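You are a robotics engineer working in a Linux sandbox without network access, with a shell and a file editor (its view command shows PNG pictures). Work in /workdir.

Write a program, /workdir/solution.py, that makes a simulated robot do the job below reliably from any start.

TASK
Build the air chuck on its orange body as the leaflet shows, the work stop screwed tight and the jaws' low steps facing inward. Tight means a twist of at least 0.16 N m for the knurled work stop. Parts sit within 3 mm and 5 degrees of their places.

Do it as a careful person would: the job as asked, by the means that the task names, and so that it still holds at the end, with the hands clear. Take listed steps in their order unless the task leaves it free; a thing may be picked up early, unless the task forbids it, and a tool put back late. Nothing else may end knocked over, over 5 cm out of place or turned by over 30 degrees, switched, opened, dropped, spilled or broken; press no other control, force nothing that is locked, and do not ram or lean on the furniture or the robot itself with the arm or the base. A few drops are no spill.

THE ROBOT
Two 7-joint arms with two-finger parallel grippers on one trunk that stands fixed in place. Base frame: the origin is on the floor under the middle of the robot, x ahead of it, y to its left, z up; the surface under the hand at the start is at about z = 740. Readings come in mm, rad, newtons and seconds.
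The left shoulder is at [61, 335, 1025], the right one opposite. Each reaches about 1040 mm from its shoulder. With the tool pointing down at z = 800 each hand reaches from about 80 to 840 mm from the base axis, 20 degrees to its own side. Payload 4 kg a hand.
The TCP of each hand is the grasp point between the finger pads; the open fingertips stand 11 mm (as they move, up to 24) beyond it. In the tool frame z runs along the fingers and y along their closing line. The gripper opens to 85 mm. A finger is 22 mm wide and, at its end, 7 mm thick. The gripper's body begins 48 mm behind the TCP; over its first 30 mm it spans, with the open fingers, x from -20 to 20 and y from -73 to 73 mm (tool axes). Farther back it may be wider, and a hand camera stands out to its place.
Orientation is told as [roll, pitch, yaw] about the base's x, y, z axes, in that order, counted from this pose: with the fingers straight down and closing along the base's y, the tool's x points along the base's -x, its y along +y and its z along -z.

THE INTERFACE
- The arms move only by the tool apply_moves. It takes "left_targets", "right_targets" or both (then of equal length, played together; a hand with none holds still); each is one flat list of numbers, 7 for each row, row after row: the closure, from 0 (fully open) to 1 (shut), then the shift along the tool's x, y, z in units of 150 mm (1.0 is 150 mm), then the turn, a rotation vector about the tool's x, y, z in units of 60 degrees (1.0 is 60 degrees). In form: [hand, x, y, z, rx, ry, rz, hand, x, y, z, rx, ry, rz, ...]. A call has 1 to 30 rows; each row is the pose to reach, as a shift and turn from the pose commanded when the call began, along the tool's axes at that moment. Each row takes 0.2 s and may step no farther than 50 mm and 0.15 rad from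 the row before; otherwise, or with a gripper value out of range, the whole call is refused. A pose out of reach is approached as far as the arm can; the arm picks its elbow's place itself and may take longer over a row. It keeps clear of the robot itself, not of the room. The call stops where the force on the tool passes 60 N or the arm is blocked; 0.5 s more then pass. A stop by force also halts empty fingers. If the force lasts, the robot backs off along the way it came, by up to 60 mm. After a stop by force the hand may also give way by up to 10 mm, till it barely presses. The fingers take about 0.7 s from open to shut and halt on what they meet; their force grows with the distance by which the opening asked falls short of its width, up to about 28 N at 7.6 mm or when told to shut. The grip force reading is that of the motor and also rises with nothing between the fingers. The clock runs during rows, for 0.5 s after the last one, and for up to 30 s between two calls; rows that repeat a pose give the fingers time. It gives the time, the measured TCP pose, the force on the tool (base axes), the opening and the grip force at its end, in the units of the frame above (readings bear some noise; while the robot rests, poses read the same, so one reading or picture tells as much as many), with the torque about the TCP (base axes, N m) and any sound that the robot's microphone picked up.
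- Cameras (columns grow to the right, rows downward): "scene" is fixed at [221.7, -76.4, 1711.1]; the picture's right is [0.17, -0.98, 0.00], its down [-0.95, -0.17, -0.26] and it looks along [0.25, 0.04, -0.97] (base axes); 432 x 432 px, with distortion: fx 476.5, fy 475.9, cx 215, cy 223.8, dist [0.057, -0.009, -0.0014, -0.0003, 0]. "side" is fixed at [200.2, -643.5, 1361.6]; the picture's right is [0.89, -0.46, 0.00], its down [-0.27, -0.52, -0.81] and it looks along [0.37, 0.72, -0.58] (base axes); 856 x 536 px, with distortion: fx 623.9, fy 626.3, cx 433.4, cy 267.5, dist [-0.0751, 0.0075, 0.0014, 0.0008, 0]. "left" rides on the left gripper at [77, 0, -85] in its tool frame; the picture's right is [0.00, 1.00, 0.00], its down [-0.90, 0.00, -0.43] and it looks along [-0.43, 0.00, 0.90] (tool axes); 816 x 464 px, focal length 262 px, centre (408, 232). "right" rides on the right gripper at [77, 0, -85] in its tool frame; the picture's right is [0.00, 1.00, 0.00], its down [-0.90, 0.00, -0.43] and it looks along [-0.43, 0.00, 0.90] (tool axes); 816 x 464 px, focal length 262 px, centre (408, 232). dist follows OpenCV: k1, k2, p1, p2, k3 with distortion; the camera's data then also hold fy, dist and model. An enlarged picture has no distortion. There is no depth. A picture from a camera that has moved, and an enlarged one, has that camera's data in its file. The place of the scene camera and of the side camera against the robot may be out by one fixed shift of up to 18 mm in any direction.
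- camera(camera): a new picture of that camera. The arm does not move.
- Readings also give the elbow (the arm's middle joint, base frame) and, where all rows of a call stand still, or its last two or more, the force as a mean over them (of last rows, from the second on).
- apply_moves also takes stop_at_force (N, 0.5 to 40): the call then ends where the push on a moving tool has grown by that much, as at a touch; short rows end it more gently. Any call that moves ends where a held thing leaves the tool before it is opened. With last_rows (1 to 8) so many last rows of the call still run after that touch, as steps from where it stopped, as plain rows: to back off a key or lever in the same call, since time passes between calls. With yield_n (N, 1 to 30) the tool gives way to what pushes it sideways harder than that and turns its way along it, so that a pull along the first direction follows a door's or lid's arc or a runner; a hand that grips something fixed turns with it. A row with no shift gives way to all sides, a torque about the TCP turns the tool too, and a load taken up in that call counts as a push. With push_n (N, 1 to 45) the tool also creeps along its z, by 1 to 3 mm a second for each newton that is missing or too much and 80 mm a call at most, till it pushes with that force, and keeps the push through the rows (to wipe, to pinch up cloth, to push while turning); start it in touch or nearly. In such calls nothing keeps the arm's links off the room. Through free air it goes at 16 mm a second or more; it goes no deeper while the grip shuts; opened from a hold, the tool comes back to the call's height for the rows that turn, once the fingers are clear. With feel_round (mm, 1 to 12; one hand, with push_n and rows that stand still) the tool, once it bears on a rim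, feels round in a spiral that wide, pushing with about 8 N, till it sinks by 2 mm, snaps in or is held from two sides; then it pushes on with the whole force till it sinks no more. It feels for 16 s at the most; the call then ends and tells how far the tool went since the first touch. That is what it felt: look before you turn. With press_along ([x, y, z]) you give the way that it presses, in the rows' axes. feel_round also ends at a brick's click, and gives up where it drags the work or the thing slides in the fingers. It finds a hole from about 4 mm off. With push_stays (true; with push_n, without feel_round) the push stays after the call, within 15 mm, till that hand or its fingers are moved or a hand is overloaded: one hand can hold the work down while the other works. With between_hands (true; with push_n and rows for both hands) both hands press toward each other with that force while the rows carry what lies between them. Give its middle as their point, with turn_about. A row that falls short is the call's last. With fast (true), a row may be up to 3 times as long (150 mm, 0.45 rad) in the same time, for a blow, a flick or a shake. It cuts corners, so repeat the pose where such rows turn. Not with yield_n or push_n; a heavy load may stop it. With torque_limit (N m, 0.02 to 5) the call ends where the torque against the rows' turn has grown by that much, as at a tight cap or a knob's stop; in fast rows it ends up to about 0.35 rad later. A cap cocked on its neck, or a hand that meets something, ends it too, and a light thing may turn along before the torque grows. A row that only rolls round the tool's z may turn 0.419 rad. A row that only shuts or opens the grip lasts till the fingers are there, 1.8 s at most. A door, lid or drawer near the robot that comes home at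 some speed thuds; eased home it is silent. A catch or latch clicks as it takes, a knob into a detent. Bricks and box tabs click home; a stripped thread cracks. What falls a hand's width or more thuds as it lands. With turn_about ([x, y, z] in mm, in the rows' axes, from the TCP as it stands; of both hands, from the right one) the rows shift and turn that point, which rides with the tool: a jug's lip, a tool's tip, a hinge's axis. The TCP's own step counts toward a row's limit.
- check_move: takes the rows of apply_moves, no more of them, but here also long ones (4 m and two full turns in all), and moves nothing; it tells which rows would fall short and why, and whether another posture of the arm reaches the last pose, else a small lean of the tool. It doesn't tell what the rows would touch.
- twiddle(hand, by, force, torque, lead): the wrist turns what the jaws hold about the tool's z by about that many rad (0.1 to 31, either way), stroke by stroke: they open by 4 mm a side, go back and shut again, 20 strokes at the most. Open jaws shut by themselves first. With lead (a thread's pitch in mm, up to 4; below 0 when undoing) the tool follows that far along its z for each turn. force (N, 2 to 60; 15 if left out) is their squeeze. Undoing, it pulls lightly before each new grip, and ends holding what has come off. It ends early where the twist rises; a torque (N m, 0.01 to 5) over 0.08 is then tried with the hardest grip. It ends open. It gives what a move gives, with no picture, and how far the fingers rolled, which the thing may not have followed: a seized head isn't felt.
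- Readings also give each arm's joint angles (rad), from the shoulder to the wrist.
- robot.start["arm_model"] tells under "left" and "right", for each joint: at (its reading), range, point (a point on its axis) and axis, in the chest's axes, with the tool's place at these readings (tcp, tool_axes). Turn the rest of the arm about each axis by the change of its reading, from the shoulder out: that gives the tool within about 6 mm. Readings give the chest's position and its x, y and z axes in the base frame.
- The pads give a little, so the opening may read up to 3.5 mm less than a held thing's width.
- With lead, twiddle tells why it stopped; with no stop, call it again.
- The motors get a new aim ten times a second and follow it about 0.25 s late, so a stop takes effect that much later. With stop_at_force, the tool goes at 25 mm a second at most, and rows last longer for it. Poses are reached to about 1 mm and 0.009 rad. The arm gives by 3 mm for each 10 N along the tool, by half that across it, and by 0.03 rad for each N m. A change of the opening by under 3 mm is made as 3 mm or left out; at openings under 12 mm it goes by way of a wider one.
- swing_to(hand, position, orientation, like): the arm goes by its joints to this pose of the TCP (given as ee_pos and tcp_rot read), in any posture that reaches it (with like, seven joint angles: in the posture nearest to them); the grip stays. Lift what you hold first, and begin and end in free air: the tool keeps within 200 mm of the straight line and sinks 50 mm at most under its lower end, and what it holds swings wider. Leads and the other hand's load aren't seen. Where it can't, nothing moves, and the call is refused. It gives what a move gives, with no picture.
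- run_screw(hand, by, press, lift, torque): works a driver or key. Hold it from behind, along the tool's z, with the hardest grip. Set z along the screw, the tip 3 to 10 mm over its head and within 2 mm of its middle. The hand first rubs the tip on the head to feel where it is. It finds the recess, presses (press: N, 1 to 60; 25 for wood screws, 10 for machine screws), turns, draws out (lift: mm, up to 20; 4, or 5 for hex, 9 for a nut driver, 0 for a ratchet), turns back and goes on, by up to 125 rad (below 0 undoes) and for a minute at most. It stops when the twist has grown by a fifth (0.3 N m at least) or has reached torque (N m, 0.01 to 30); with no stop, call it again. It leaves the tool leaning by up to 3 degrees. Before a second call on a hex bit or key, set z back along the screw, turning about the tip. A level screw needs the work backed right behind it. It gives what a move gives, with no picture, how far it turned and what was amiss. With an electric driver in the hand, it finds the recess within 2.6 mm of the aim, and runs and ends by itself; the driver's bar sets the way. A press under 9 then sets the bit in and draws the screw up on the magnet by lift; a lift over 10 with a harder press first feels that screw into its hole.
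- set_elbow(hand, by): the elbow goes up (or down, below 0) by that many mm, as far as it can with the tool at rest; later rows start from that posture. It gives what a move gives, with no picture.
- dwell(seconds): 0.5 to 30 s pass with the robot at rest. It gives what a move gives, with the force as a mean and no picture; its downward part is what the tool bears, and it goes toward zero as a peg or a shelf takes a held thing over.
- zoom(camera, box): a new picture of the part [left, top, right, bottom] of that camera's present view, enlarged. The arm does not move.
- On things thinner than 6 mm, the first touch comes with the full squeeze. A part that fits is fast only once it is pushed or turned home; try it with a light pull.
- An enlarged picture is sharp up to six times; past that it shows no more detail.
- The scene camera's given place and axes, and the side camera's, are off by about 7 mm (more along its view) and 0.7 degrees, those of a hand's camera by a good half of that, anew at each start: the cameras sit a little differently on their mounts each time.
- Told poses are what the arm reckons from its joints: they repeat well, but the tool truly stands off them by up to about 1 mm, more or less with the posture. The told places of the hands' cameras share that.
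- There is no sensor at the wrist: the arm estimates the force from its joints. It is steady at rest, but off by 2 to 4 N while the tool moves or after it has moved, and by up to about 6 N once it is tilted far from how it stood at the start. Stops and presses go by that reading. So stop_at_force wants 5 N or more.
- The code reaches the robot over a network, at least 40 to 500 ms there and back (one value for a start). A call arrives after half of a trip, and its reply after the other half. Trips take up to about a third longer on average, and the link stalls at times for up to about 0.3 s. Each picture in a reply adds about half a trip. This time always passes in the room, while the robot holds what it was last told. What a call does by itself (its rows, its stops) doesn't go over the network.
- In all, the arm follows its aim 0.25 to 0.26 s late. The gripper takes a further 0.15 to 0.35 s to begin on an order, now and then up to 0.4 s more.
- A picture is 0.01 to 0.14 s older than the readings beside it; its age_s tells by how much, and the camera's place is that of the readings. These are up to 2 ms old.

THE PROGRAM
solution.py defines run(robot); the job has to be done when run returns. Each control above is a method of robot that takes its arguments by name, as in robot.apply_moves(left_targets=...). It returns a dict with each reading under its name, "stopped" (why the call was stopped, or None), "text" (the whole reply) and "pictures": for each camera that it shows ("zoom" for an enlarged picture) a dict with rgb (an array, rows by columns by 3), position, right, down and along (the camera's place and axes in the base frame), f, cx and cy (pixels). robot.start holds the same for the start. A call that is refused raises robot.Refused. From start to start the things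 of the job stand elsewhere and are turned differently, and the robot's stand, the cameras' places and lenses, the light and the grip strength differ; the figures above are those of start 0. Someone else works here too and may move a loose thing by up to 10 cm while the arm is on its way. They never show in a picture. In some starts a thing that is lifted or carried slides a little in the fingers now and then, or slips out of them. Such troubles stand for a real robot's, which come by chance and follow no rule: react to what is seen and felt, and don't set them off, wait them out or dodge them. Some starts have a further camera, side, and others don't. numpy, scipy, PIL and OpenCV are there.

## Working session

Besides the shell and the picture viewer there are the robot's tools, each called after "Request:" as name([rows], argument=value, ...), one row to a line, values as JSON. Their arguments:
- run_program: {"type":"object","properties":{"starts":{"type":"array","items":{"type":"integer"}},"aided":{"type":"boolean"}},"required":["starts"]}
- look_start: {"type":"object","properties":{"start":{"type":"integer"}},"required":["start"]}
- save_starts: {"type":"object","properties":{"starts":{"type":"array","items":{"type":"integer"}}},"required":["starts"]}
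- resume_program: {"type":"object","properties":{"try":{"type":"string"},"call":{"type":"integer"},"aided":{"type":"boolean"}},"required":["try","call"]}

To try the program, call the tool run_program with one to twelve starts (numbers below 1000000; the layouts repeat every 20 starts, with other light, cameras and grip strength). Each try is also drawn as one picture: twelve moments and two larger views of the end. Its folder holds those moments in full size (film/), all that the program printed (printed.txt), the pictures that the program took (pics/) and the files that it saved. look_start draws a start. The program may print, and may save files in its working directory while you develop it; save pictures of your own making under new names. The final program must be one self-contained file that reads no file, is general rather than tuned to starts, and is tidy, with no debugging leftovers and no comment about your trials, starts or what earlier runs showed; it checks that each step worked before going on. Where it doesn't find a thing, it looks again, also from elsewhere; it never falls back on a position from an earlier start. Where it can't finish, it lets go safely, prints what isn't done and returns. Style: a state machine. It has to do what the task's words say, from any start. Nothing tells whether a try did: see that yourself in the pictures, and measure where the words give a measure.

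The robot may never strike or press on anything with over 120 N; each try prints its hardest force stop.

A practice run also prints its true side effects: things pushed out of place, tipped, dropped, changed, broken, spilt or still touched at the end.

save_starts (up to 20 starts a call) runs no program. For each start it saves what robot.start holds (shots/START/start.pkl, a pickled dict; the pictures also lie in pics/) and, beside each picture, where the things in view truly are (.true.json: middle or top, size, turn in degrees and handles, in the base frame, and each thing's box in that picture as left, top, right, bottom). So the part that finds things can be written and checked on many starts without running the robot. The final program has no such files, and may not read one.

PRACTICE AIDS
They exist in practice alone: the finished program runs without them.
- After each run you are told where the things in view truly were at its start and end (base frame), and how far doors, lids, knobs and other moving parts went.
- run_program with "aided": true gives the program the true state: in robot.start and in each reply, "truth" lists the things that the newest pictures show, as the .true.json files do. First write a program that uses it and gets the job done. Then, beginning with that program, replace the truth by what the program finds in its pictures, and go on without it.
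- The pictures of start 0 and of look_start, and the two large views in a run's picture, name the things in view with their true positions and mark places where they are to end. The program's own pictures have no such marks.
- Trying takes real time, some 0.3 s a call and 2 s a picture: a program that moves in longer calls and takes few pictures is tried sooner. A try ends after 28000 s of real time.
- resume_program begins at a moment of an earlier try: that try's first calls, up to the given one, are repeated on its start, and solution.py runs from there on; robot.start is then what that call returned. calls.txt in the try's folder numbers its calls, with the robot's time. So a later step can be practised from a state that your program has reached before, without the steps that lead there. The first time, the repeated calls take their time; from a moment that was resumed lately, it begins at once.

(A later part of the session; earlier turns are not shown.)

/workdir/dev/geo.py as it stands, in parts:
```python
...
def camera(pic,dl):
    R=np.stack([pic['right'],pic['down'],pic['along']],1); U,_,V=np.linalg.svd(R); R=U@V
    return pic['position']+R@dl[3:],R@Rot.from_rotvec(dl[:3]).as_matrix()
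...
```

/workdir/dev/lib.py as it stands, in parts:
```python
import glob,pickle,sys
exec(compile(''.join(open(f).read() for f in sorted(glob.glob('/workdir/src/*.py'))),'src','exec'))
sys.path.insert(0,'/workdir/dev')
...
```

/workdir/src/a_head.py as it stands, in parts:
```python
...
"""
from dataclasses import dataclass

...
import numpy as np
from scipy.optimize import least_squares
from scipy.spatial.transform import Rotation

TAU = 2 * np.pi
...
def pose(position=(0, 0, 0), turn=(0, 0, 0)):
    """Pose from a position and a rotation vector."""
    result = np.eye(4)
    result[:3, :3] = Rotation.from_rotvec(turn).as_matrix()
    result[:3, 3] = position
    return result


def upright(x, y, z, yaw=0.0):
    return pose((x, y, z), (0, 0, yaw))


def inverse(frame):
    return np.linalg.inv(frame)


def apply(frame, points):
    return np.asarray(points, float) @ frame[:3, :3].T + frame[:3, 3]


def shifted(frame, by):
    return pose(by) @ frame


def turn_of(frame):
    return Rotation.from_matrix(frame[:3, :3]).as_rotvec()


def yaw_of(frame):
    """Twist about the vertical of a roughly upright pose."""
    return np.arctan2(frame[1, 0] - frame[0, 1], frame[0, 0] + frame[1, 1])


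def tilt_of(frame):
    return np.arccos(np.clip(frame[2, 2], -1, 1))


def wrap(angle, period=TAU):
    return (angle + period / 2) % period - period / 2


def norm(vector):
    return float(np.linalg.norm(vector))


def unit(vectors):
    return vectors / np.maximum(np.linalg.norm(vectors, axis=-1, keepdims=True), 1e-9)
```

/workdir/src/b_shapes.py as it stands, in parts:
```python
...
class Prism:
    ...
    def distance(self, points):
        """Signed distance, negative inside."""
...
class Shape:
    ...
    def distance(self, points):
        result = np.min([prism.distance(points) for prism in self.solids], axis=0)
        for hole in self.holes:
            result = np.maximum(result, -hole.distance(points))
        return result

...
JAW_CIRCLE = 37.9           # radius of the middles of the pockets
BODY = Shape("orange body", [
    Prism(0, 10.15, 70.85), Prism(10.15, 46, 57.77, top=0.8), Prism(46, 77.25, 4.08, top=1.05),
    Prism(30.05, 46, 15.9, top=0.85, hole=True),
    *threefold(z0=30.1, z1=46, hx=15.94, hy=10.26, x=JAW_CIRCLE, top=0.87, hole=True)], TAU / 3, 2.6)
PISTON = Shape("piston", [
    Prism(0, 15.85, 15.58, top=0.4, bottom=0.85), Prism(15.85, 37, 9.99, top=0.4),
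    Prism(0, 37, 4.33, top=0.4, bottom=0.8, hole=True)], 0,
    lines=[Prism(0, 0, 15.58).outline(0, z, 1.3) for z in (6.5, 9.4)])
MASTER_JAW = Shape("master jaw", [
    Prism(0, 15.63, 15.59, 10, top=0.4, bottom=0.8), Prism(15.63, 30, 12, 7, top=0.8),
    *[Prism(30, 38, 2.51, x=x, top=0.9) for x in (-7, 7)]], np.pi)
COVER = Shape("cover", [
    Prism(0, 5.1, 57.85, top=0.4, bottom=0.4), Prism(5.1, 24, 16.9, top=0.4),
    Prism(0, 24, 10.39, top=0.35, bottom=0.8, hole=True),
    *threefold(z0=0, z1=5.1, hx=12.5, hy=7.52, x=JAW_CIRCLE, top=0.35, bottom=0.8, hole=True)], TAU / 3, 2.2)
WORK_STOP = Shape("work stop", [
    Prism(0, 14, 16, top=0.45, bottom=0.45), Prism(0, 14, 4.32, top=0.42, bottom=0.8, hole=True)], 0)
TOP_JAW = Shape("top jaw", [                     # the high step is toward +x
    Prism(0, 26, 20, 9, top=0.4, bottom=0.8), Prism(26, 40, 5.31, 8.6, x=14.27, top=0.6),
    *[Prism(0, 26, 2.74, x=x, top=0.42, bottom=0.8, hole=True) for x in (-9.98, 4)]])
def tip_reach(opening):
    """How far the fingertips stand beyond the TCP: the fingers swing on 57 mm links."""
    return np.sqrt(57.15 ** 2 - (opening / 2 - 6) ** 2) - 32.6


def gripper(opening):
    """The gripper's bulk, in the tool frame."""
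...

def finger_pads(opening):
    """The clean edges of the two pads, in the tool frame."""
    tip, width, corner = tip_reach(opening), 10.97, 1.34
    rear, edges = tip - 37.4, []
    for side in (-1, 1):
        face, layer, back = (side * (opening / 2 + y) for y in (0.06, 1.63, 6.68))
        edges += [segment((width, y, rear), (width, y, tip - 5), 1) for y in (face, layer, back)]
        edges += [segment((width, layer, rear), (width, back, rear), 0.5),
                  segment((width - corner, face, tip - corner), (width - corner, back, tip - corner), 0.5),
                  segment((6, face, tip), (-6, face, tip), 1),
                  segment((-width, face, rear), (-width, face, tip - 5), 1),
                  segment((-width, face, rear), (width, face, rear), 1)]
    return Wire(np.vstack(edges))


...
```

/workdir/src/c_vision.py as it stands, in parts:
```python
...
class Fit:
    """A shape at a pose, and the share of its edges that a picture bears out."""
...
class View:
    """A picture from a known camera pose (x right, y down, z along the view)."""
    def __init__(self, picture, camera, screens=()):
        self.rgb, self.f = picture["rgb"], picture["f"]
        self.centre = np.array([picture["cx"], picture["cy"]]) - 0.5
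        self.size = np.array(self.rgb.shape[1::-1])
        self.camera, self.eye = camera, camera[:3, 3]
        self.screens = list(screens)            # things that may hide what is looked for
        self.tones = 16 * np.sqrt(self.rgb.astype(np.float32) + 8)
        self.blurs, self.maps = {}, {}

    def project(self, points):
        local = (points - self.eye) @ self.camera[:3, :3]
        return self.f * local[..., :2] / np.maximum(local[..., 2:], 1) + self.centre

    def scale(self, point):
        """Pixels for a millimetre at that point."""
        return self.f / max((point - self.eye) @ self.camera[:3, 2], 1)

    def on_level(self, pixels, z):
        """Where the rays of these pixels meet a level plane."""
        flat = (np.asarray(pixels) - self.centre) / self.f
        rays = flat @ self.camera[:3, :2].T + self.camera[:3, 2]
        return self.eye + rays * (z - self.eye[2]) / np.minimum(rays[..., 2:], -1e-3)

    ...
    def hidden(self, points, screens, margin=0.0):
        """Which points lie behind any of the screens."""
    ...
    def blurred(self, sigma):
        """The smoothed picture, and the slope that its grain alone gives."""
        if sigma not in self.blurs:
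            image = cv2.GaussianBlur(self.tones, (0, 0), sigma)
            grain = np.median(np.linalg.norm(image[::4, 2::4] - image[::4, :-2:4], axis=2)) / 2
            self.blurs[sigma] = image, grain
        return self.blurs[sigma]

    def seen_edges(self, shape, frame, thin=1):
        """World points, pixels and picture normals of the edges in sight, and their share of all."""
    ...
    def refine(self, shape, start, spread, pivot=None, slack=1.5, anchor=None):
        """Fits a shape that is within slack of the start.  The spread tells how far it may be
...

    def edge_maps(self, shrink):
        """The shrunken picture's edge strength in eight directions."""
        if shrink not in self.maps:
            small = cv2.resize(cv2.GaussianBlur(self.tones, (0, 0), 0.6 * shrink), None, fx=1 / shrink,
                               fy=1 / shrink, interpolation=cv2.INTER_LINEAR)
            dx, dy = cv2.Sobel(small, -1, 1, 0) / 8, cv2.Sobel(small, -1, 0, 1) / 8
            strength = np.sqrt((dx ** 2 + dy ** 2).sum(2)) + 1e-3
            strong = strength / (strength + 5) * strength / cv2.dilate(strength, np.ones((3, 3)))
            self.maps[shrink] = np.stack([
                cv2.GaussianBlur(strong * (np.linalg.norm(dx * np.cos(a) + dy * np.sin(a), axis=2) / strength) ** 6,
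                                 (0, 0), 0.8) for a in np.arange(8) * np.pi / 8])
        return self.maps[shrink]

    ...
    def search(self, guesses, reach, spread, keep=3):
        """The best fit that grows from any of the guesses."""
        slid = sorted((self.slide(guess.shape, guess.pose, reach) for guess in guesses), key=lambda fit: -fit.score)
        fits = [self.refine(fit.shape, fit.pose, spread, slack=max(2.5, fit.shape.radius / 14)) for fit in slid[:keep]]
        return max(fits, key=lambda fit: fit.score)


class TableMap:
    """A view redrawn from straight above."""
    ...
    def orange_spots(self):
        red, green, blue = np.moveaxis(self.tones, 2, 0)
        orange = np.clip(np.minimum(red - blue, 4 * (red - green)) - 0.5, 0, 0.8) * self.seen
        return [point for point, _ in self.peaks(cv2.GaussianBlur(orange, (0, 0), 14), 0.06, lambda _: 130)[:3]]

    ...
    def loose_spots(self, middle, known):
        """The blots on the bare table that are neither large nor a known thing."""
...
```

```bash
cd /workdir && cat > src/d_arm.py <<'E'


# -------------------------------------------------------------------------------------- arms

class Fault(Exception):
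    """A step did not work."""


DOWN = np.diag([-1.0, 1, -1, 1])        # turns an upright pose into a tool that points down
OPEN, SHUT = 85.0, 0.0


def pointing_down(x, y, z, yaw=0.0):
    return upright(x, y, z, yaw) @ DOWN


def told_pose(picture):
    result = pose(picture["position"])
    result[:3, :3] = Rotation.from_matrix(np.c_[picture["right"], picture["down"], picture["along"]]).as_matrix()
    return result


def turned(frame, turn, about):
    """The pose turned by a rotation vector about a point."""
    return pose(about, turn) @ pose(-np.asarray(about, float)) @ frame


def lean_of(frame):
    """The rotation vector that tips the vertical into the pose's z."""
    return unit(np.cross((0, 0, 1), frame[:3, 2])) * tilt_of(frame)


class Arm:
    """One arm with its gripper and its camera."""
    WRIST = (0, 0, -310)                # the wrist's middle in the tool frame
    NEAREST, FARTHEST = 265, 716        # its distance from the shoulder

    def __init__(self, robot, name):
        self.robot, self.name, start = robot, name, robot.start
        self.side = 1 if name == "left" else -1
        self.shoulder = np.add(start["chest position"], start["arm_model"][name]["point"][1])
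        self.yaw, self.asked = 0.0, OPEN
        self.read(start)
        self.lens = start["pictures"][name]
        self.told_mount = inverse(self.tool) @ told_pose(self.lens)
        self.mount = self.told_mount

    def read(self, reply):
        self.reply = reply
        self.tool = pose(reply[self.name + "_ee_pos"])
        self.tool[:3, :3] = Rotation.from_euler("xyz", reply[self.name + "_tcp_rot"]).as_matrix() @ DOWN[:3, :3]
        self.opening = reply[self.name + "_grip_width"]
        self.yaw += wrap(yaw_of(self.tool @ DOWN) - self.yaw)

    @property
    def position(self):
        return self.tool[:3, 3]

    # reach

    def bearing(self, point):
        return np.arctan2(point[1] - self.shoulder[1], point[0] - self.shoulder[0])

    def twist(self, tool):
        """How far the wrist is wound from where the camera faces the shoulder: 0 to a full turn."""
        return (self.side * (yaw_of(tool @ DOWN) - self.bearing(apply(tool, self.WRIST))) + 0.1) % TAU - 0.1

    def wound(self, point, twist):
        """The tool pointing down at a point with that twist of the wrist."""
        return pointing_down(*point, self.bearing(point) + self.side * twist)

    def stretch(self, tool):
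        return norm(apply(tool, self.WRIST) - self.shoulder)

    def reaches(self, tool):
        return self.NEAREST <= self.stretch(tool) <= self.FARTHEST

    def leaning(self, tool):
        """The pose, leaned about the TCP as far as it takes to bring the wrist within reach."""
        axis = unit(np.cross(tool[:3, 3] - self.shoulder, (0, 0, 1)))
        way = 1 if self.stretch(tool) > self.FARTHEST else -1
        for angle in np.arange(0, 0.4, 0.01):
            result = turned(tool, way * angle * axis, tool[:3, 3])
            if self.reaches(result):
                return result
        return tool

    # motion

    def send(self, poses, **options):
        rows = []
        for target in poses:
            step = inverse(self.tool) @ target
            rows += [1 - self.asked / OPEN, *step[:3, 3] / 150, *turn_of(step) / (np.pi / 3)]
        self.read(self.robot.apply_moves(**{self.name + "_targets": [float(value) for value in rows]}, **options))

    def path(self, target, step):
        """Poses along the straight way to the target, turning the way that the wrist can go."""
        here, there = self.tool @ DOWN, target @ DOWN
        yaw = self.yaw + wrap(yaw_of(there) - self.yaw)
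        twist = self.side * (yaw - self.bearing(apply(target, self.WRIST)))
        if not -0.25 < twist < TAU - 0.05:
            yaw += self.side * (self.twist(target) - twist)
        start, end = np.r_[here[:3, 3], lean_of(here), self.yaw], np.r_[there[:3, 3], lean_of(there), yaw]
        change = end - start
        count = int(np.ceil(max(norm(change[:3]) / step, norm(change[3:]) / 0.14, 1)))
        return [pose(at[:3], at[3:6]) @ pointing_down(0, 0, 0, at[6]) for at in np.linspace(start, end, count + 1)[1:]]

    def approach(self, target, step=40.0, **options):
        """Moves toward the target.  True if nothing stopped the arm on its way."""
        while True:
            poses = self.path(target, step)
            stage = poses[:18]
            self.send(stage + stage[-1:] * (2 if len(poses) <= 18 else 0), **options)
            miss = inverse(self.tool) @ stage[-1]
            if self.reply["stopped"] or norm(miss[:3, 3]) > 8 or norm(turn_of(miss)) > 0.04:
                return False
            if len(poses) <= 18:
                return True

    def go(self, target, step=40.0, **options):
        if not self.approach(target, step, **options):
            raise Fault(f"the {self.name} arm stopped short: {self.reply['stopped'] or 'out of reach'}")

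    def rise_to(self, z):
        if self.position[2] < z - 2:
            self.go(self.leaning(shifted(self.tool, (0, 0, z - self.position[2]))), 25)

    def set_fingers(self, opening):
        self.asked = float(np.clip(opening, SHUT, OPEN))
        self.send([self.tool])

    # sight

    def view(self, picture, screens=()):
        self.tool[:3, :3] = told_pose(picture)[:3, :3] @ self.told_mount[:3, :3].T
        return View(picture, self.tool @ self.mount, [Fit(gripper(self.opening), self.tool.copy()), *screens])

    def look(self):
        return self.view(self.robot.camera(camera=self.name)["pictures"][self.name])

    def zoom(self, point, radius, screens=()):
        """An enlarged view of what lies within that radius of a point."""
        whole = View(self.lens, self.tool @ self.mount)
        half = whole.size / 2 * np.clip(2 * radius * whole.scale(point) / whole.size[1], 1 / 6, 1)
        middle = np.clip(whole.project(point), half, whole.size - half)
        box = [int(round(edge)) for edge in (*(middle - half), *(middle + half))]
        return self.view(self.robot.zoom(camera=self.name, box=box)["pictures"]["zoom"], screens)

    def calibrate(self):
        """Finds where the camera truly sits from the look of the open fingers."""
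        pads = finger_pads(self.opening - 0.2)
        view = self.zoom(apply(self.tool, pads.middle), 42)
        view.screens = []
        sight = unit(apply(self.tool, pads.middle) - view.eye)
        guesses = [Fit(pads, shifted(self.tool, depth * sight)) for depth in np.arange(-16, 17, 4)]
        fit = view.search(guesses, 14, (0.005, 0.005, 0.005, 10, 10, 10), keep=4)
        if fit.score < 0.6:
            raise Fault(f"the {self.name} camera does not show the fingers clearly")
        miss = apply(inverse(self.tool) @ fit.pose, pads.middle) - pads.middle
        self.mount = shifted(self.mount, -miss)
E
cat > src/e_job.py <<'E'


# --------------------------------------------------------------------------------------- job

@dataclass
class Kind:
    """A kind of part and how it is handled.  Heights on the chuck count from the table."""
    shape: Shape
    width: float        # between the pads
    tips: float         # fingertips above the part's foot
    grips: int          # ways round in which the fingers take it
    seats: list         # in the body's frame
    entry: float        # height of the part's foot where it meets the chuck
    hover: float        # height of the part's foot for the last look


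def jaw_seats(radius, height):
    return [upright(0, 0, 0, k * TAU / 3) @ pose((radius, 0, height)) for k in range(3)]


KINDS = [Kind(PISTON, 20, 19.5, 12, [upright(0, 0, 30)], 77.3, 92),
         Kind(MASTER_JAW, 14, 18.5, 2, jaw_seats(JAW_CIRCLE, 30), 46, 62),
         Kind(COVER, 33.8, 15.5, 6, [upright(0, 0, 46)], 67, 92),
         Kind(WORK_STOP, 32, 2.5, 12, [upright(0, 0, 70)], 77.3, 92),
         Kind(TOP_JAW, 18, 9, 2, jaw_seats(JAW_CIRCLE + 3, 60), 68, 96)]
THREAD_PITCH = 1.25
TIGHTENING = 0.25       # N m; the task asks for at least 0.16
SEEN = 0.55             # share of its edges by which a thing counts as seen
ON_TABLE = (0.01, 0.01, 0.3, 10, 10, 1.5)


def turns_of(shape, step):
    """Turns about its axis that cover all looks of a shape."""
    return np.arange(0, shape.period or step, step)


def aligned(goal, actual, shape):
    """Of the poses in which a shape looks as at the goal, the one nearest to the actual pose."""
    turn = yaw_of(inverse(goal) @ actual)
    return goal @ upright(0, 0, 0, turn - wrap(turn, shape.period) if shape.period else turn)


@dataclass
class Move:
    """Taking one part with one hand, to a seat or (seat None) to another spot on the table."""
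    arm: Arm
    part: Fit
    grip: np.ndarray            # the tool in the part's frame
    margin: float               # room for each finger
    goal: np.ndarray
    seat: int = None
    cost: float = 0.0


class Job:
    """The state machine: each state is a method that returns the next one."""

    def __init__(self, robot):
        self.robot = robot
        self.arms = [Arm(robot, "left"), Arm(robot, "right")]
        self.table = 740.0
        self.body = None
        self.body_seen_by = {}
        self.loose = []
        self.seated = {}            # (index of the kind, index of the seat): fit
        self.move = None
        self.faults = 0

    def run(self):
        state = self.calibrate
        while state:
            try:
                state = state()
            except (Fault, self.robot.Refused) as fault:
                print(f"{state.__name__}: {fault}")
                state = self.recover if state != self.recover else None

    # what is known

    @property
    def step(self):
        """The index of the first kind that still has a free seat."""
        return next((i for i in range(len(KINDS)) if self.free_seats(i)), None)

    @property
    def kind(self):
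        return KINDS[self.step]

    def free_seats(self, step):
        return [i for i in range(len(KINDS[step].seats)) if (step, i) not in self.seated]

    def chuck(self):
        return [self.body, *self.seated.values()]

    def missing(self):
        """The shapes of which fewer are known than the chuck still needs."""
        return [kind.shape for i, kind in enumerate(KINDS)
                if sum(part.shape is kind.shape for part in self.loose) < len(self.free_seats(i))]

    def forget(self, part):
        self.loose = [other for other in self.loose if other is not part]

    # getting about

    def take_turn(self, arm):
        """Gets the other hand out of this one's way."""
        other = self.arms[arm is self.arms[0]]
        rest = pointing_down(400, other.side * 400, self.table + 290, other.yaw)
        if norm(other.position - rest[:3, 3]) > 60:
            other.rise_to(self.table + 180)
            other.go(other.wound(rest[:3, 3], np.clip(other.twist(other.tool), 0.5, 3.5)), 48)

    def travel(self, arm, target, hanging=25.0):
        """Up, across and down, clear of what stands on the table.  The hand, with what it holds,
        hangs that far below the TCP."""
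        self.take_turn(arm)
        way = np.linspace(arm.position[:2], target[:2, 3], 30)
        over_chuck = self.body is None or np.linalg.norm(way - self.body.pose[:2, 3], axis=1).min() < 150
        tallest = max([fit.pose[2, 3] + fit.shape.height for fit in self.chuck()] if self.body else [self.table + 80])
        level = (tallest if over_chuck else self.table + 40) + hanging + 14
        arm.rise_to(level)
        if target[2, 3] < level - 2:
            arm.go(arm.leaning(shifted(target, (0, 0, level - target[2, 3]))))
            arm.go(target, 10, stop_at_force=10)
        else:
            arm.go(target)

    def vantages(self):
        """Yields hands that overlook the table, each time from another place."""
        for arm in self.arms:
            if arm.position[2] > self.table + 250:
                yield arm
        for x, y, turn in ((590, 150, 0), (420, 170, 0), (560, 340, 0.5), (480, 20, 0.8), (400, 360, 0), (620, 230, 1.3)):
            for arm in self.arms[::-1]:
                spot = (x, arm.side * y, self.table + 310)
                self.travel(arm, arm.leaning(pointing_down(*spot, arm.side * turn)))
                yield arm

    def identify(self, arm, spot, shapes, reach):
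        """The best fit of any of the shapes standing near a spot on the table."""
        view = arm.zoom(spot, max(shape.radius for shape in shapes) + reach, self.chuck() if self.body else ())
        fits = [view.search([Fit(shape, upright(*spot[:2], self.table, turn)) for turn in turns_of(shape, 0.2)],
                            reach, (0.005, 0.005, 0.3, 15, 15, 10 if shape is BODY else 2)) for shape in shapes]
        return max(fits, key=view.evidence)

    # states: getting ready

    def calibrate(self):
        for arm in self.arms:
            arm.calibrate()
        return self.find_body

    def find_body(self):
        for arm in self.vantages():
            for spot in TableMap(arm.look(), self.table, 40).orange_spots():
                fit = self.identify(arm, spot, [BODY], 45)
                if fit.score > 0.7:
                    self.body, self.table = fit, fit.pose[2, 3]
                    return self.survey
        raise Fault("the orange body is not to be seen")

    def level(self, arm):
        """Looks at the body from two sides: the lean that turns with the hand is the camera's."""
        sights = []
        for twist in (0.5, 0.5 + np.pi):
            over = arm.wound(self.body.middle + (0, 0, 115), twist)
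            self.travel(arm, arm.leaning(over @ pose((-20, 0, 0))))
            view = arm.zoom(self.body.middle, 80, self.seated.values())
            fit = view.search([self.body], 10, (0.03, 0.03, 0.05, 8, 8, 8))
            if fit.score < SEEN:
                raise Fault(f"the {arm.name} camera does not show the body clearly")
            sights.append((arm.tool.copy(), inverse(view.camera) @ fit.pose, lean_of(fit.pose)))
        (first, _, lean), (_, _, opposite) = sights
        arm.mount = turned(arm.mount, (opposite - lean) / 2 @ first[:3, :3], finger_pads(OPEN).middle)
        one, other = (tool @ arm.mount @ seen for tool, seen, _ in sights)
        between = inverse(one) @ other
        self.body_seen_by[arm.name] = one @ pose(between[:3, 3] / 2, turn_of(between) / 2)
        self.body = Fit(BODY, self.body_seen_by[arm.name])
        self.table = self.body.pose[2, 3]

    def survey(self):
        """Looks over the table till every part that is still needed has been seen."""
        for arm in self.vantages():
            view = arm.look()
            spots = TableMap(view, self.table, 15).loose_spots(self.body.middle, self.chuck() + self.loose)
            for spot, radius in sorted(spots, key=lambda found: norm(found[0] - self.body.middle)):
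                foot = view.on_level(view.project(spot), self.table)
                if view.hidden(foot[None], self.loose, 4)[0]:
                    continue
                shapes = [COVER] if radius > 30 else [PISTON, MASTER_JAW, WORK_STOP, TOP_JAW]
                fit = self.identify(arm, spot, shapes, 22)
                if fit.score > SEEN:
                    self.loose = [part for part in self.loose if norm(part.middle - fit.middle) > 18] + [fit]
                if not self.missing():
                    return self.choose
        if self.kind.shape not in [part.shape for part in self.loose]:
            raise Fault(f"no {self.kind.shape.name} is to be seen")
        return self.choose

    # states: choosing

    def room(self, part, tool, width):
        """How far each finger can stand off the part and still clear everything else."""
        near = [other for other in self.chuck() + self.loose
                if other is not part and norm(other.middle - part.middle) < other.shape.radius + 130]
        points = apply(tool, hand_points(width))
        gaps = [other.shape.distance(apply(inverse(other.pose), points)).min() for other in near]
        return min(gaps + [20])

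    def strain(self, arm, tool):
        """What speaks against a pose: the arm near its full stretch, the wrist near its stops."""
        twist = arm.twist(tool)
        return max(0, arm.stretch(tool) - 680) / 20 + 8 * max(0, 0.25 - twist, twist - 5.9)

    def pickups(self, part):
        """The ways to take a part, as moves that have no goal yet."""
        kind = self.kind
        for turn in np.arange(kind.grips) * TAU / kind.grips:
            grip = pointing_down(0, 0, kind.tips + tip_reach(kind.width), turn)
            tool = part.pose @ grip
            room = self.room(part, tool, kind.width)
            behind = max(0, tool[0, 0]) * max(0, tool[0, 3] - self.body.pose[0, 3] + 60) / 40
            for arm in self.arms:
                above = shifted(tool, (0, 0, 45))
                lean = tilt_of(inverse(above) @ arm.leaning(above))
                if room > 1 and arm.reaches(arm.leaning(above)) and lean < 0.25:
                    cost = 0.5 * max(0, 12 - room) + behind + 20 * lean + self.strain(arm, arm.leaning(above))
                    yield Move(arm, part, grip, np.clip(room / 2, 2, 6), None, None, cost), lean > 0

    def placings(self, move):
        """The ways to bring a part that is taken like this to a free seat."""
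        arm, kind = move.arm, self.kind
        period = kind.shape.period or TAU / 12
        for seat in self.free_seats(self.step):
            for turn in np.arange(0, TAU - 0.01, period):
                goal = self.body.pose @ kind.seats[seat] @ upright(0, 0, 0, turn)
                tool = goal @ move.grip
                above = shifted(tool, (0, 0, self.table + kind.hover + 8 - goal[2, 3]))
                if arm.reaches(above):
                    winding = abs(arm.twist(tool) - arm.twist(move.part.pose @ move.grip))
                    outward = tool[:2, 0] @ (goal[:2, 3] - self.body.pose[:2, 3]) > 10
                    cost = self.strain(arm, above) + 0.25 * winding + 0.7 * outward
                    cost += norm(goal[:2, 3] - move.part.pose[:2, 3]) / 300 + 0.4 * (arm.name not in self.body_seen_by)
                    yield replace(move, goal=goal, seat=seat, cost=move.cost + cost)

    def free_spot(self, part):
        """A clear spot on the table before the chuck, within reach of both hands."""
        middle = self.body.pose[:2, 3]
        spots = [middle + radius * np.array([np.cos(angle), np.sin(angle)])
                 for radius in (135, 165, 195) for angle in np.arange(1.75, 4.6, 0.12)]
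        others = [other for other in self.chuck() + self.loose if other is not part]

        def merit(spot):
            gap = min(norm(other.middle[:2] - spot) - other.shape.radius for other in others) - part.shape.radius
            stretch = max(arm.stretch(pointing_down(*spot, self.table + 80)) for arm in self.arms)
            return min(gap, 45) - max(0, stretch - 660) - max(0, 330 + part.shape.radius - spot[0])
        return max(spots, key=merit)

    def choose(self):
        if self.step is None:
            return self.finish
        parts = [part for part in self.loose if part.shape is self.kind.shape]
        if not parts:
            return self.survey
        pickups = [found for part in parts for found in self.pickups(part)]
        moves = [move for pickup, leans in pickups if not leans for move in self.placings(pickup)]
        if not moves and pickups:
            move = min((pickup for pickup, _ in pickups), key=lambda pickup: pickup.cost)
            spot = self.free_spot(move.part)
            tool = move.arm.wound((*spot, 0), np.clip(move.arm.twist(move.part.pose @ move.grip), 0.5, 5.5))
            moves = [replace(move, goal=upright(*spot, self.table, yaw_of(tool @ inverse(move.grip))))]
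        if not moves:
            raise Fault(f"no {self.kind.shape.name} can be taken where it stands")
        self.move = min(moves, key=lambda move: move.cost)
        if self.move.arm.name not in self.body_seen_by:
            self.level(self.move.arm)
        return self.pick

    # states: handling a part

    def pick(self):
        move, kind, arm = self.move, self.kind, self.move.arm
        self.forget(move.part)
        arm.asked = kind.width + 2 * move.margin
        clear = max(kind.shape.height, 40) + 12 - kind.tips
        self.travel(arm, arm.leaning(shifted(move.part.pose @ move.grip, (0, 0, clear))))
        view = arm.zoom(move.part.middle, kind.shape.radius + 8, self.chuck())
        fit = view.search([move.part], 12, ON_TABLE)
        if fit.score < SEEN:
            raise Fault(f"the {kind.shape.name} is no longer where it was")
        move.part = Fit(kind.shape, aligned(fit.pose, move.part.pose, kind.shape))
        target = arm.leaning(move.part.pose @ move.grip)
        if norm(target[:2, 3] - arm.position[:2]) > 2.5:
            arm.go(arm.leaning(shifted(target, (0, 0, clear))))
        arm.go(target, 5, stop_at_force=8)
        arm.set_fingers(SHUT)
        self.check_hold()
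        move.grip = inverse(move.part.pose) @ arm.tool
        return self.carry

    def check_hold(self):
        if not -5 < self.move.arm.opening - self.kind.width < 2.5:
            raise Fault(f"the fingers do not hold the {self.kind.shape.name}")

    def carry(self):
        move = self.move
        height = self.kind.hover if move.seat is not None else 25
        above = shifted(move.goal, (0, 0, self.table + height - move.goal[2, 3]))
        self.travel(move.arm, above @ move.grip, move.grip[2, 3])
        self.check_hold()
        return self.aim

    def aim(self):
        """Measures the part in the fingers and the chuck below it with the same camera."""
        move, shape, arm = self.move, self.kind.shape, self.move.arm
        expected = arm.tool @ inverse(move.grip)
        view = arm.zoom(apply(expected, shape.middle), shape.radius + 6)
        held = view.refine(shape, expected, (0.01, 0.1, 0.02, 3, 0.5, 3), arm.tool, 2.5)
        if held.score < SEEN:
            raise Fault(f"the {shape.name} is not to be seen in the fingers")
        move.grip = inverse(held.pose) @ arm.tool
        if move.seat is not None:
            view = arm.zoom(self.body.middle, 75, [held, *self.seated.values()])
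            body = view.refine(BODY, self.body_seen_by[arm.name], (0.002, 0.002, 0.002, 0.7, 0.7, 0.4), slack=2)
            move.goal = (body.pose if body.score > SEEN else self.body_seen_by[arm.name]) @ self.kind.seats[move.seat]
        move.goal = aligned(move.goal, held.pose, shape)
        return self.insert

    def above_goal(self, height):
        return self.move.goal @ pose((0, 0, height)) @ self.move.grip

    def gap(self):
        """How far the held part's foot is above its goal."""
        return (inverse(self.move.goal) @ self.move.arm.tool @ inverse(self.move.grip))[2, 3]

    def insert(self):
        move, kind, arm = self.move, self.kind, self.move.arm
        entry = kind.entry - kind.seats[move.seat][2, 3] if move.seat is not None else 0
        arm.go(self.above_goal(self.gap() - 2))
        arm.go(self.above_goal(entry + 3), 5, stop_at_force=8)
        screwed = kind.shape is WORK_STOP and move.seat is not None
        depth = entry if screwed else 0
        arm.approach(self.above_goal(depth - 2), 2.5, stop_at_force=10)
        self.check_hold()
        if self.gap() > depth + 1.2:
            raise Fault(f"the {kind.shape.name} does not go in")
        return self.screw if screwed else self.release

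    def screw(self):
        arm = self.move.arm
        for _ in range(3):
            arm.read(self.robot.twiddle(hand=arm.name, by=25.0, force=20, torque=TIGHTENING, lead=THREAD_PITCH))
            if self.gap() < 0.8:
                break
        return self.release

    def release(self):
        move, kind, arm = self.move, self.kind, self.move.arm
        arm.set_fingers(kind.width + 6)
        arm.go(self.above_goal(kind.shape.height + 10 - kind.tips), 10)
        return self.check

    def check(self):
        move, shape = self.move, self.kind.shape
        view = move.arm.zoom(apply(move.goal, shape.middle), shape.radius + 6, self.chuck())
        fit = view.refine(shape, move.goal, (0.05, 0.05, 0.05, 2, 2, 2), slack=2)
        miss = inverse(move.goal) @ fit.pose
        if fit.score < SEEN or norm(miss[:3, 3]) > 2 or norm(turn_of(miss)) > 0.06:
            raise Fault(f"the {shape.name} is not in its place")
        if move.seat is None:
            self.loose.append(fit)
        else:
            self.seated[self.step, move.seat] = Fit(shape, move.goal)
        self.move = None
        return self.choose

    def recover(self):
        return None

    def finish(self):
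        for arm in self.arms:
            self.take_turn(arm)
        print("The chuck is built.")


def run(robot):
    Job(robot).run()
E
python3 - <<'E'
s=open('/workdir/src/a_head.py').read()
s=s.replace("from dataclasses import dataclass","from dataclasses import dataclass, replace").replace("from scipy.optimize import least_squares\n","")
open('/workdir/src/a_head.py','w').write(s)
s=open('/workdir/src/b_shapes.py').read()
s=s.replace('''def finger_pads(opening):''','''def hand_points(opening):
    """Points on the underside of the gripper and its camera, in the tool frame."""
    tip, half = tip_reach(opening), opening / 2
    levels = [(11, half + 1, tip), (11, half + 7, tip), (11, half + 7, tip - 7), (7, half + 12, tip - 10),
              (7, half + 16, tip - 25), (14, half + 24, tip - 42), (20, half + 38, tip - 55), (20, 73, -48)]
    fingers = [(x, side * y, z) for width, y, z in levels for x in np.linspace(-width, width, 5) for side in (-1, 1)]
    return np.array(fingers + [(x, y, -74) for x in (60, 78, 96) for y in (-22, 0, 22)])


def finger_pads(opening):''')
open('/workdir/src/b_shapes.py','w').write(s)
s=open('/workdir/src/c_vision.py').read()
s=s.replace('''    def edge_maps(self, shrink):''','''    def evidence(self, fit):
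        """The length of a fit's edges that the picture shows, less a half of those that it lacks."""
        return (1.5 * fit.score - 0.5) * len(self.seen_edges(fit.shape, fit.pose)[0]) * fit.shape.spacing

    def edge_maps(self, shrink):''')
s=s.replace('''        self.tones = 16 * np.sqrt(self.rgb.astype(np.float32) + 8)
''','').replace("cv2.GaussianBlur(self.tones, (0, 0), sigma)","cv2.GaussianBlur(self.tones, (0, 0), sigma)")
s=s.replace('''    def project(self, points):''','''    @cached_property
    def tones(self):
        return 16 * np.sqrt(self.rgb.astype(np.float32) + 8)

    def project(self, points):''',1)
open('/workdir/src/c_vision.py','w').write(s)
s=open('/workdir/src/a_head.py').read()
s=s.replace("from dataclasses import dataclass, replace\n","from dataclasses import dataclass, replace\nfrom functools import cached_property\n")
open('/workdir/src/a_head.py','w').write(s)
E
cat > dev/trace.py <<'E'


# ---- development tracing (not part of the final program)
import pickle, time
np.set_printoptions(precision=2, suppress=True, linewidth=200)
_LOG = []
_STATE = ['']
def _wrap(cls, name, after):
    f = getattr(cls, name)
    def g(self, *a, **k):
        r = f(self, *a, **k); after(self, r, *a, **k); return r
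    g.__name__ = name
    setattr(cls, name, g)
_SKIP = ('left_', 'right_', 'chest', 'clock', 'left joints allow', 'right joints allow')
def _read(s, r, reply):
    h = s.name
    print('   %s t%.1f' % (h[0], reply['clock']), s.position, 'yaw%.3f' % s.yaw, 'lean', 1000 * lean_of(s.tool @ DOWN)[:2], 'w', s.opening, reply[h + '_grip_force'], 'F', reply[h + '_ft_force'], 'Mz', reply[h + '_moment'][2], 'q7 %.2f' % reply[h + '_joint angles'][6],
          reply['stopped'] or '', [l for l in reply['text'].split('\n') if l and not l.startswith(_SKIP)] or '')
_wrap(Arm, 'read', _read)
def _view(s, v, picture, screens=()):
    v.tag = len(_LOG)
    _LOG.append(dict(pic={k: x for k, x in picture.items() if k != 'rgb'}, png=cv2.imencode('.png', picture['rgb'])[1], camera=v.camera, arm=s.name, tool=s.tool.copy(), opening=s.opening, state=_STATE[0], fits=[], screens=[(f.shape.name, f.pose) for f in v.screens]))
_wrap(Arm, 'view', _view)
_DEPTH = [0]
def _fitlog(name):
    f = getattr(View, name)
    def g(self, *a, **k):
        _DEPTH[0] += 1
        try: r = f(self, *a, **k)
        finally: _DEPTH[0] -= 1
        if not _DEPTH[0] and hasattr(self, 'tag'):
            nm = getattr(r.shape, 'name', 'pads'); start = a[1] if name == 'refine' else None
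            _LOG[self.tag]['fits'].append((nm, r.pose, r.score, start))
            fr = r.pose @ DOWN if nm == 'pads' else r.pose
            print('      #%d %s %.2f ev%.0f' % (self.tag, nm, r.score, self.evidence(r) if nm != 'pads' else 0), r.pose[:3, 3], 'yaw %.1f tilt %.1f' % (np.degrees(yaw_of(fr)), np.degrees(tilt_of(fr))),
                  *(('d', (r.pose - start)[:3, 3], np.degrees(turn_of(r.pose @ inverse(start)))) if start is not None else ()))
        return r
    setattr(View, name, g)
_fitlog('refine'); _fitlog('search')
def _state(name):
    f = getattr(Job, name)
    def g(self, *a, **k):
        _STATE[0] = name
        m = self.move
        print('==', name, (m.arm.name, m.part.shape.name, m.seat) if m else '', 'cpu %.0f' % time.process_time())
        try: return f(self, *a, **k)
        finally:
            if self.move and name in ('insert', 'screw'): print('      gap %.2f' % self.gap(), 'miss', (inverse(self.move.goal) @ self.move.arm.tool @ inverse(self.move.grip))[:2, 3])
    g.__name__ = name
    setattr(Job, name, g)
for _n in _STATES: _state(_n)
_run = run
def run(robot):
    try: _run(robot)
    finally: pickle.dump(_LOG, open('log.pkl', 'wb'))
E
cat > dev/build.py <<'E'
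import glob,sys,re
src=''.join(open(f).read() for f in sorted(glob.glob('/workdir/src/*.py')))
src=re.sub(r'\n{4,}','\n\n\n',src)
if 'final' not in sys.argv:
    job=src[src.index('class Job'):]
    states=sorted(set(re.findall(r'self\.(\w+)',' '.join(re.findall(r'(?:return|state =) (self\.\w+(?: if .* else self\.\w+)?)\n',job))))&set(re.findall(r'def (\w+)\(self\):',job))-{'step','kind','gap'}|{'level'})
    src+='\n\n_STATES = %r\n'%states+open('/workdir/dev/trace.py').read()
    for f in sys.argv[1:]: src+='\n\n'+open(f).read()
open('/workdir/solution.py','w').write(src)
compile(src,'solution.py','exec'); print(len(src.split('\n')),'lines')
E
python3 dev/build.py; grep -n "^_STATES" solution.py
```

```text
1127 lines
1071:_STATES = ['aim', 'calibrate', 'carry', 'check', 'choose', 'find_body', 'finish', 'insert', 'level', 'pick', 'release', 'screw', 'survey']
```

Request:
run_program(starts=[0])

```text
start 0: the program ran to its end; ended at 36 s after 27 calls; force stops 0; side effects: none; picture: runs/006_start0/film.png
truly, at the start (base frame, mm): chuck piston middle [417.0, -101.0, 759.0], turned -8.0 degrees; chuck cover middle [602.0, 246.0, 752.0], turned -31.0 degrees; master jaw middle [601.0, -169.0, 759.0], turned 72.0 degrees; stepped top jaw middle [522.0, -147.0, 760.0], turned -177.0 degrees; master jaw middle [396.0, -39.0, 759.0], turned 113.0 degrees; stepped top jaw middle [477.0, -244.0, 760.0], turned -156.0 degrees; master jaw middle [622.0, -58.0, 759.0], turned -107.0 degrees; stepped top jaw middle [525.0, -301.0, 760.0], turned -57.0 degrees; knurled work stop middle [378.0, 233.0, 747.0], turned -164.0 degrees; blue plug middle [491.0, -507.0, 748.0], turned 0.0 degrees; green plug middle [443.0, -507.0, 748.0], turned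 0.0 degrees; orange plug middle [395.0, -507.0, 748.0], turned 0.0 degrees; air chuck leaflet middle [808.0, 37.0, 873.0], turned -89.0 degrees
truly, at the end (base frame, mm): chuck piston middle [450.0, -133.0, 754.0], turned 55.0 degrees; chuck cover middle [602.0, 246.0, 752.0], turned -31.0 degrees; master jaw middle [601.0, -169.0, 759.0], turned 72.0 degrees; stepped top jaw middle [522.0, -147.0, 760.0], turned -177.0 degrees; master jaw middle [396.0, -39.0, 759.0], turned 113.0 degrees; stepped top jaw middle [477.0, -244.0, 760.0], turned -156.0 degrees; master jaw middle [622.0, -58.0, 759.0], turned -107.0 degrees; stepped top jaw middle [525.0, -301.0, 760.0], turned -57.0 degrees; knurled work stop middle [378.0, 233.0, 747.0], turned -164.0 degrees; soft jaw pack middle [415.0, 472.0, 750.0], turned -4.0 degrees; brown sample mailer right inner wall middle [400.0, 571.0, 741.0], turned to 0.0 degrees (shut 90.0, open 0.0); brown sample mailer right wall top middle [400.0, 604.0, 741.0], turned to 0.0 degrees (shut 90.0, open 0.0); brown sample mailer right outer wall middle [400.0, 638.0, 741.0], turned to -0.0 degrees (shut 90.0, open 0.0); brown sample mailer right front ear middle [314.0, 647.0, 741.0], turned to -0.0 degrees (shut 90.0, open 0.0); brown sample mailer right back ear middle [485.0, 647.0, 741.0], turned to 0.0 degrees (shut 90.0, open 0.0); air chuck leaflet middle [808.0, 37.0, 873.0], turned -89.0 degrees
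truly, parts that move: brown sample mailer right inner wall turns from 90 (shut) to 0 (open) degrees: 0 at the start, 0 to 0 on the way, 0 at the end; brown sample mailer right wall top turns from 90 (shut) to 0 (open) degrees: 0 at the start, 0 to 0 on the way, 0 at the end; brown sample mailer right outer wall turns from 90 (shut) to 0 (open) degrees: -0 at the start, -0 to -0 on the way, -0 at the end; brown sample mailer right front ear turns from 90 (shut) to 0 (open) degrees: -0 at the start, -0 to -0 on the way, -0 at the end; brown sample mailer right back ear turns from 90 (shut) to 0 (open) degrees: 0 at the start, 0 to 0 on the way, 0 at the end
0.0 tilt 0.0
      #11 top jaw 0.27 ev-44 [375.22 228.81 742.33] yaw -76.5 tilt 0.0
      #12 piston 0.21 ev-99 [ 483.16 -229.18  742.12] yaw -0.0 tilt 0.0
      #12 master jaw 0.26 ev-56 [ 485.7  -251.97  742.82] yaw 22.5 tilt 0.1
      #12 work stop 0.23 ev-55 [ 484.72 -248.22  741.98] yaw 0.0 tilt 0.0
      #12 top jaw 0.92 ev505 [ 478.57 -243.99  742.49] yaw -156.4 tilt 0.3
      #13 piston 0.24 ev-75 [ 522.69 -289.45  742.27] yaw -0.0 tilt 0.0
      #13 master jaw 0.30 ev-27 [ 526.77 -296.41  741.82] yaw 124.1 tilt 0.0
      #13 work stop 0.27 ev-32 [ 516.04 -282.27  741.69] yaw 0.0 tilt 0.0
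      #13 top jaw 0.92 ev470 [ 526.71 -300.96  742.49] yaw -57.4 tilt 0.2
== choose  cpu 12
== level ('right', 'piston', 0) cpu 12
   l t15.1 [ 399.7  400.2 1032.5] yaw0.686 lean [-2.81  0.28] w 85.2 0.1 F [-1.9, 0.0, -1.0] Mz 0.08 q7 2.63  
   r t17.8 [555.8  33.3 895.9] yaw0.149 lean [0. 0.] w 85.2 0.0 F [-1.8, 0.0, -1.4] Mz -0.11 q7 2.26  
      #14 orange body 0.97 ev1829 [534.48  30.76 740.71] yaw 0.4 tilt 0.0
   r t22.4 [525.1  28.7 895.8] yaw-2.307 lean [1.34 1.48] w 85.2 0.0 F [-1.0, -0.5, -0.6] Mz -0.14 q7 -0.02  
   r t24.4 [516.7  26.4 895.2] yaw-2.990 lean [-3.2  -5.55] w 85.2 0.2 F [0.2, -0.7, -1.1] Mz -0.21 q7 -0.63  
      #15 orange body 0.95 ev1785 [534.3   30.77 740.41] yaw 0.4 tilt 0.1
== pick ('right', 'piston', 0) cpu 12
   r t26.8 [ 418.9 -101.3  856.8] yaw-2.616 lean [ 0.14 -2.23] w 31.6 0.0 F [-0.8, 0.0, 0.0] Mz -0.05 q7 -0.29  
   r t29.4 [ 420.  -102.   817.9] yaw-2.618 lean [-0.87 -0.5 ] w 31.6 0.1 F [-0.9, 0.4, 0.1] Mz -0.08 q7 -0.32  
      #16 piston 0.96 ev488 [ 417.07 -100.96  740.15] yaw -0.3 tilt 0.1
   r t30.9 [ 417.2 -100.3  816.3] yaw-2.627 lean [-1.74 -0.98] w 31.6 0.0 F [-0.4, 0.1, -1.1] Mz -0.15 q7 -0.34  
   r t33.2 [ 417.3 -101.1  784.4] yaw-2.618 lean [-1.73 -1.  ] w 31.6 0.1 F [-0.8, 1.1, -0.3] Mz -0.03 q7 -0.35  
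   r t34.6 [ 417.2 -101.   784.5] yaw-2.618 lean [-1.73 -1.  ] w 19.6 27.7 F [-1.1, 1.3, -0.2] Mz -0.02 q7 -0.35  
== carry ('right', 'piston', 0) cpu 13
   r t36.3 [ 417.  -101.4  876.1] yaw-2.618 lean [-0.73 -2.73] w 0.0 21.9 F [-2.3, 0.1, -1.7] Mz -0.18 q7 -0.27 stopped in row 6 (right hand): the held thing left the tool; the commanded pose is now the measured one ['stopped in row 6 (right hand): the held thing left the tool; the commanded pose is now the measured one']
carry: the right arm stopped short: stopped in row 6 (right hand): the held thing left the tool; the commanded pose is now the measured one
```

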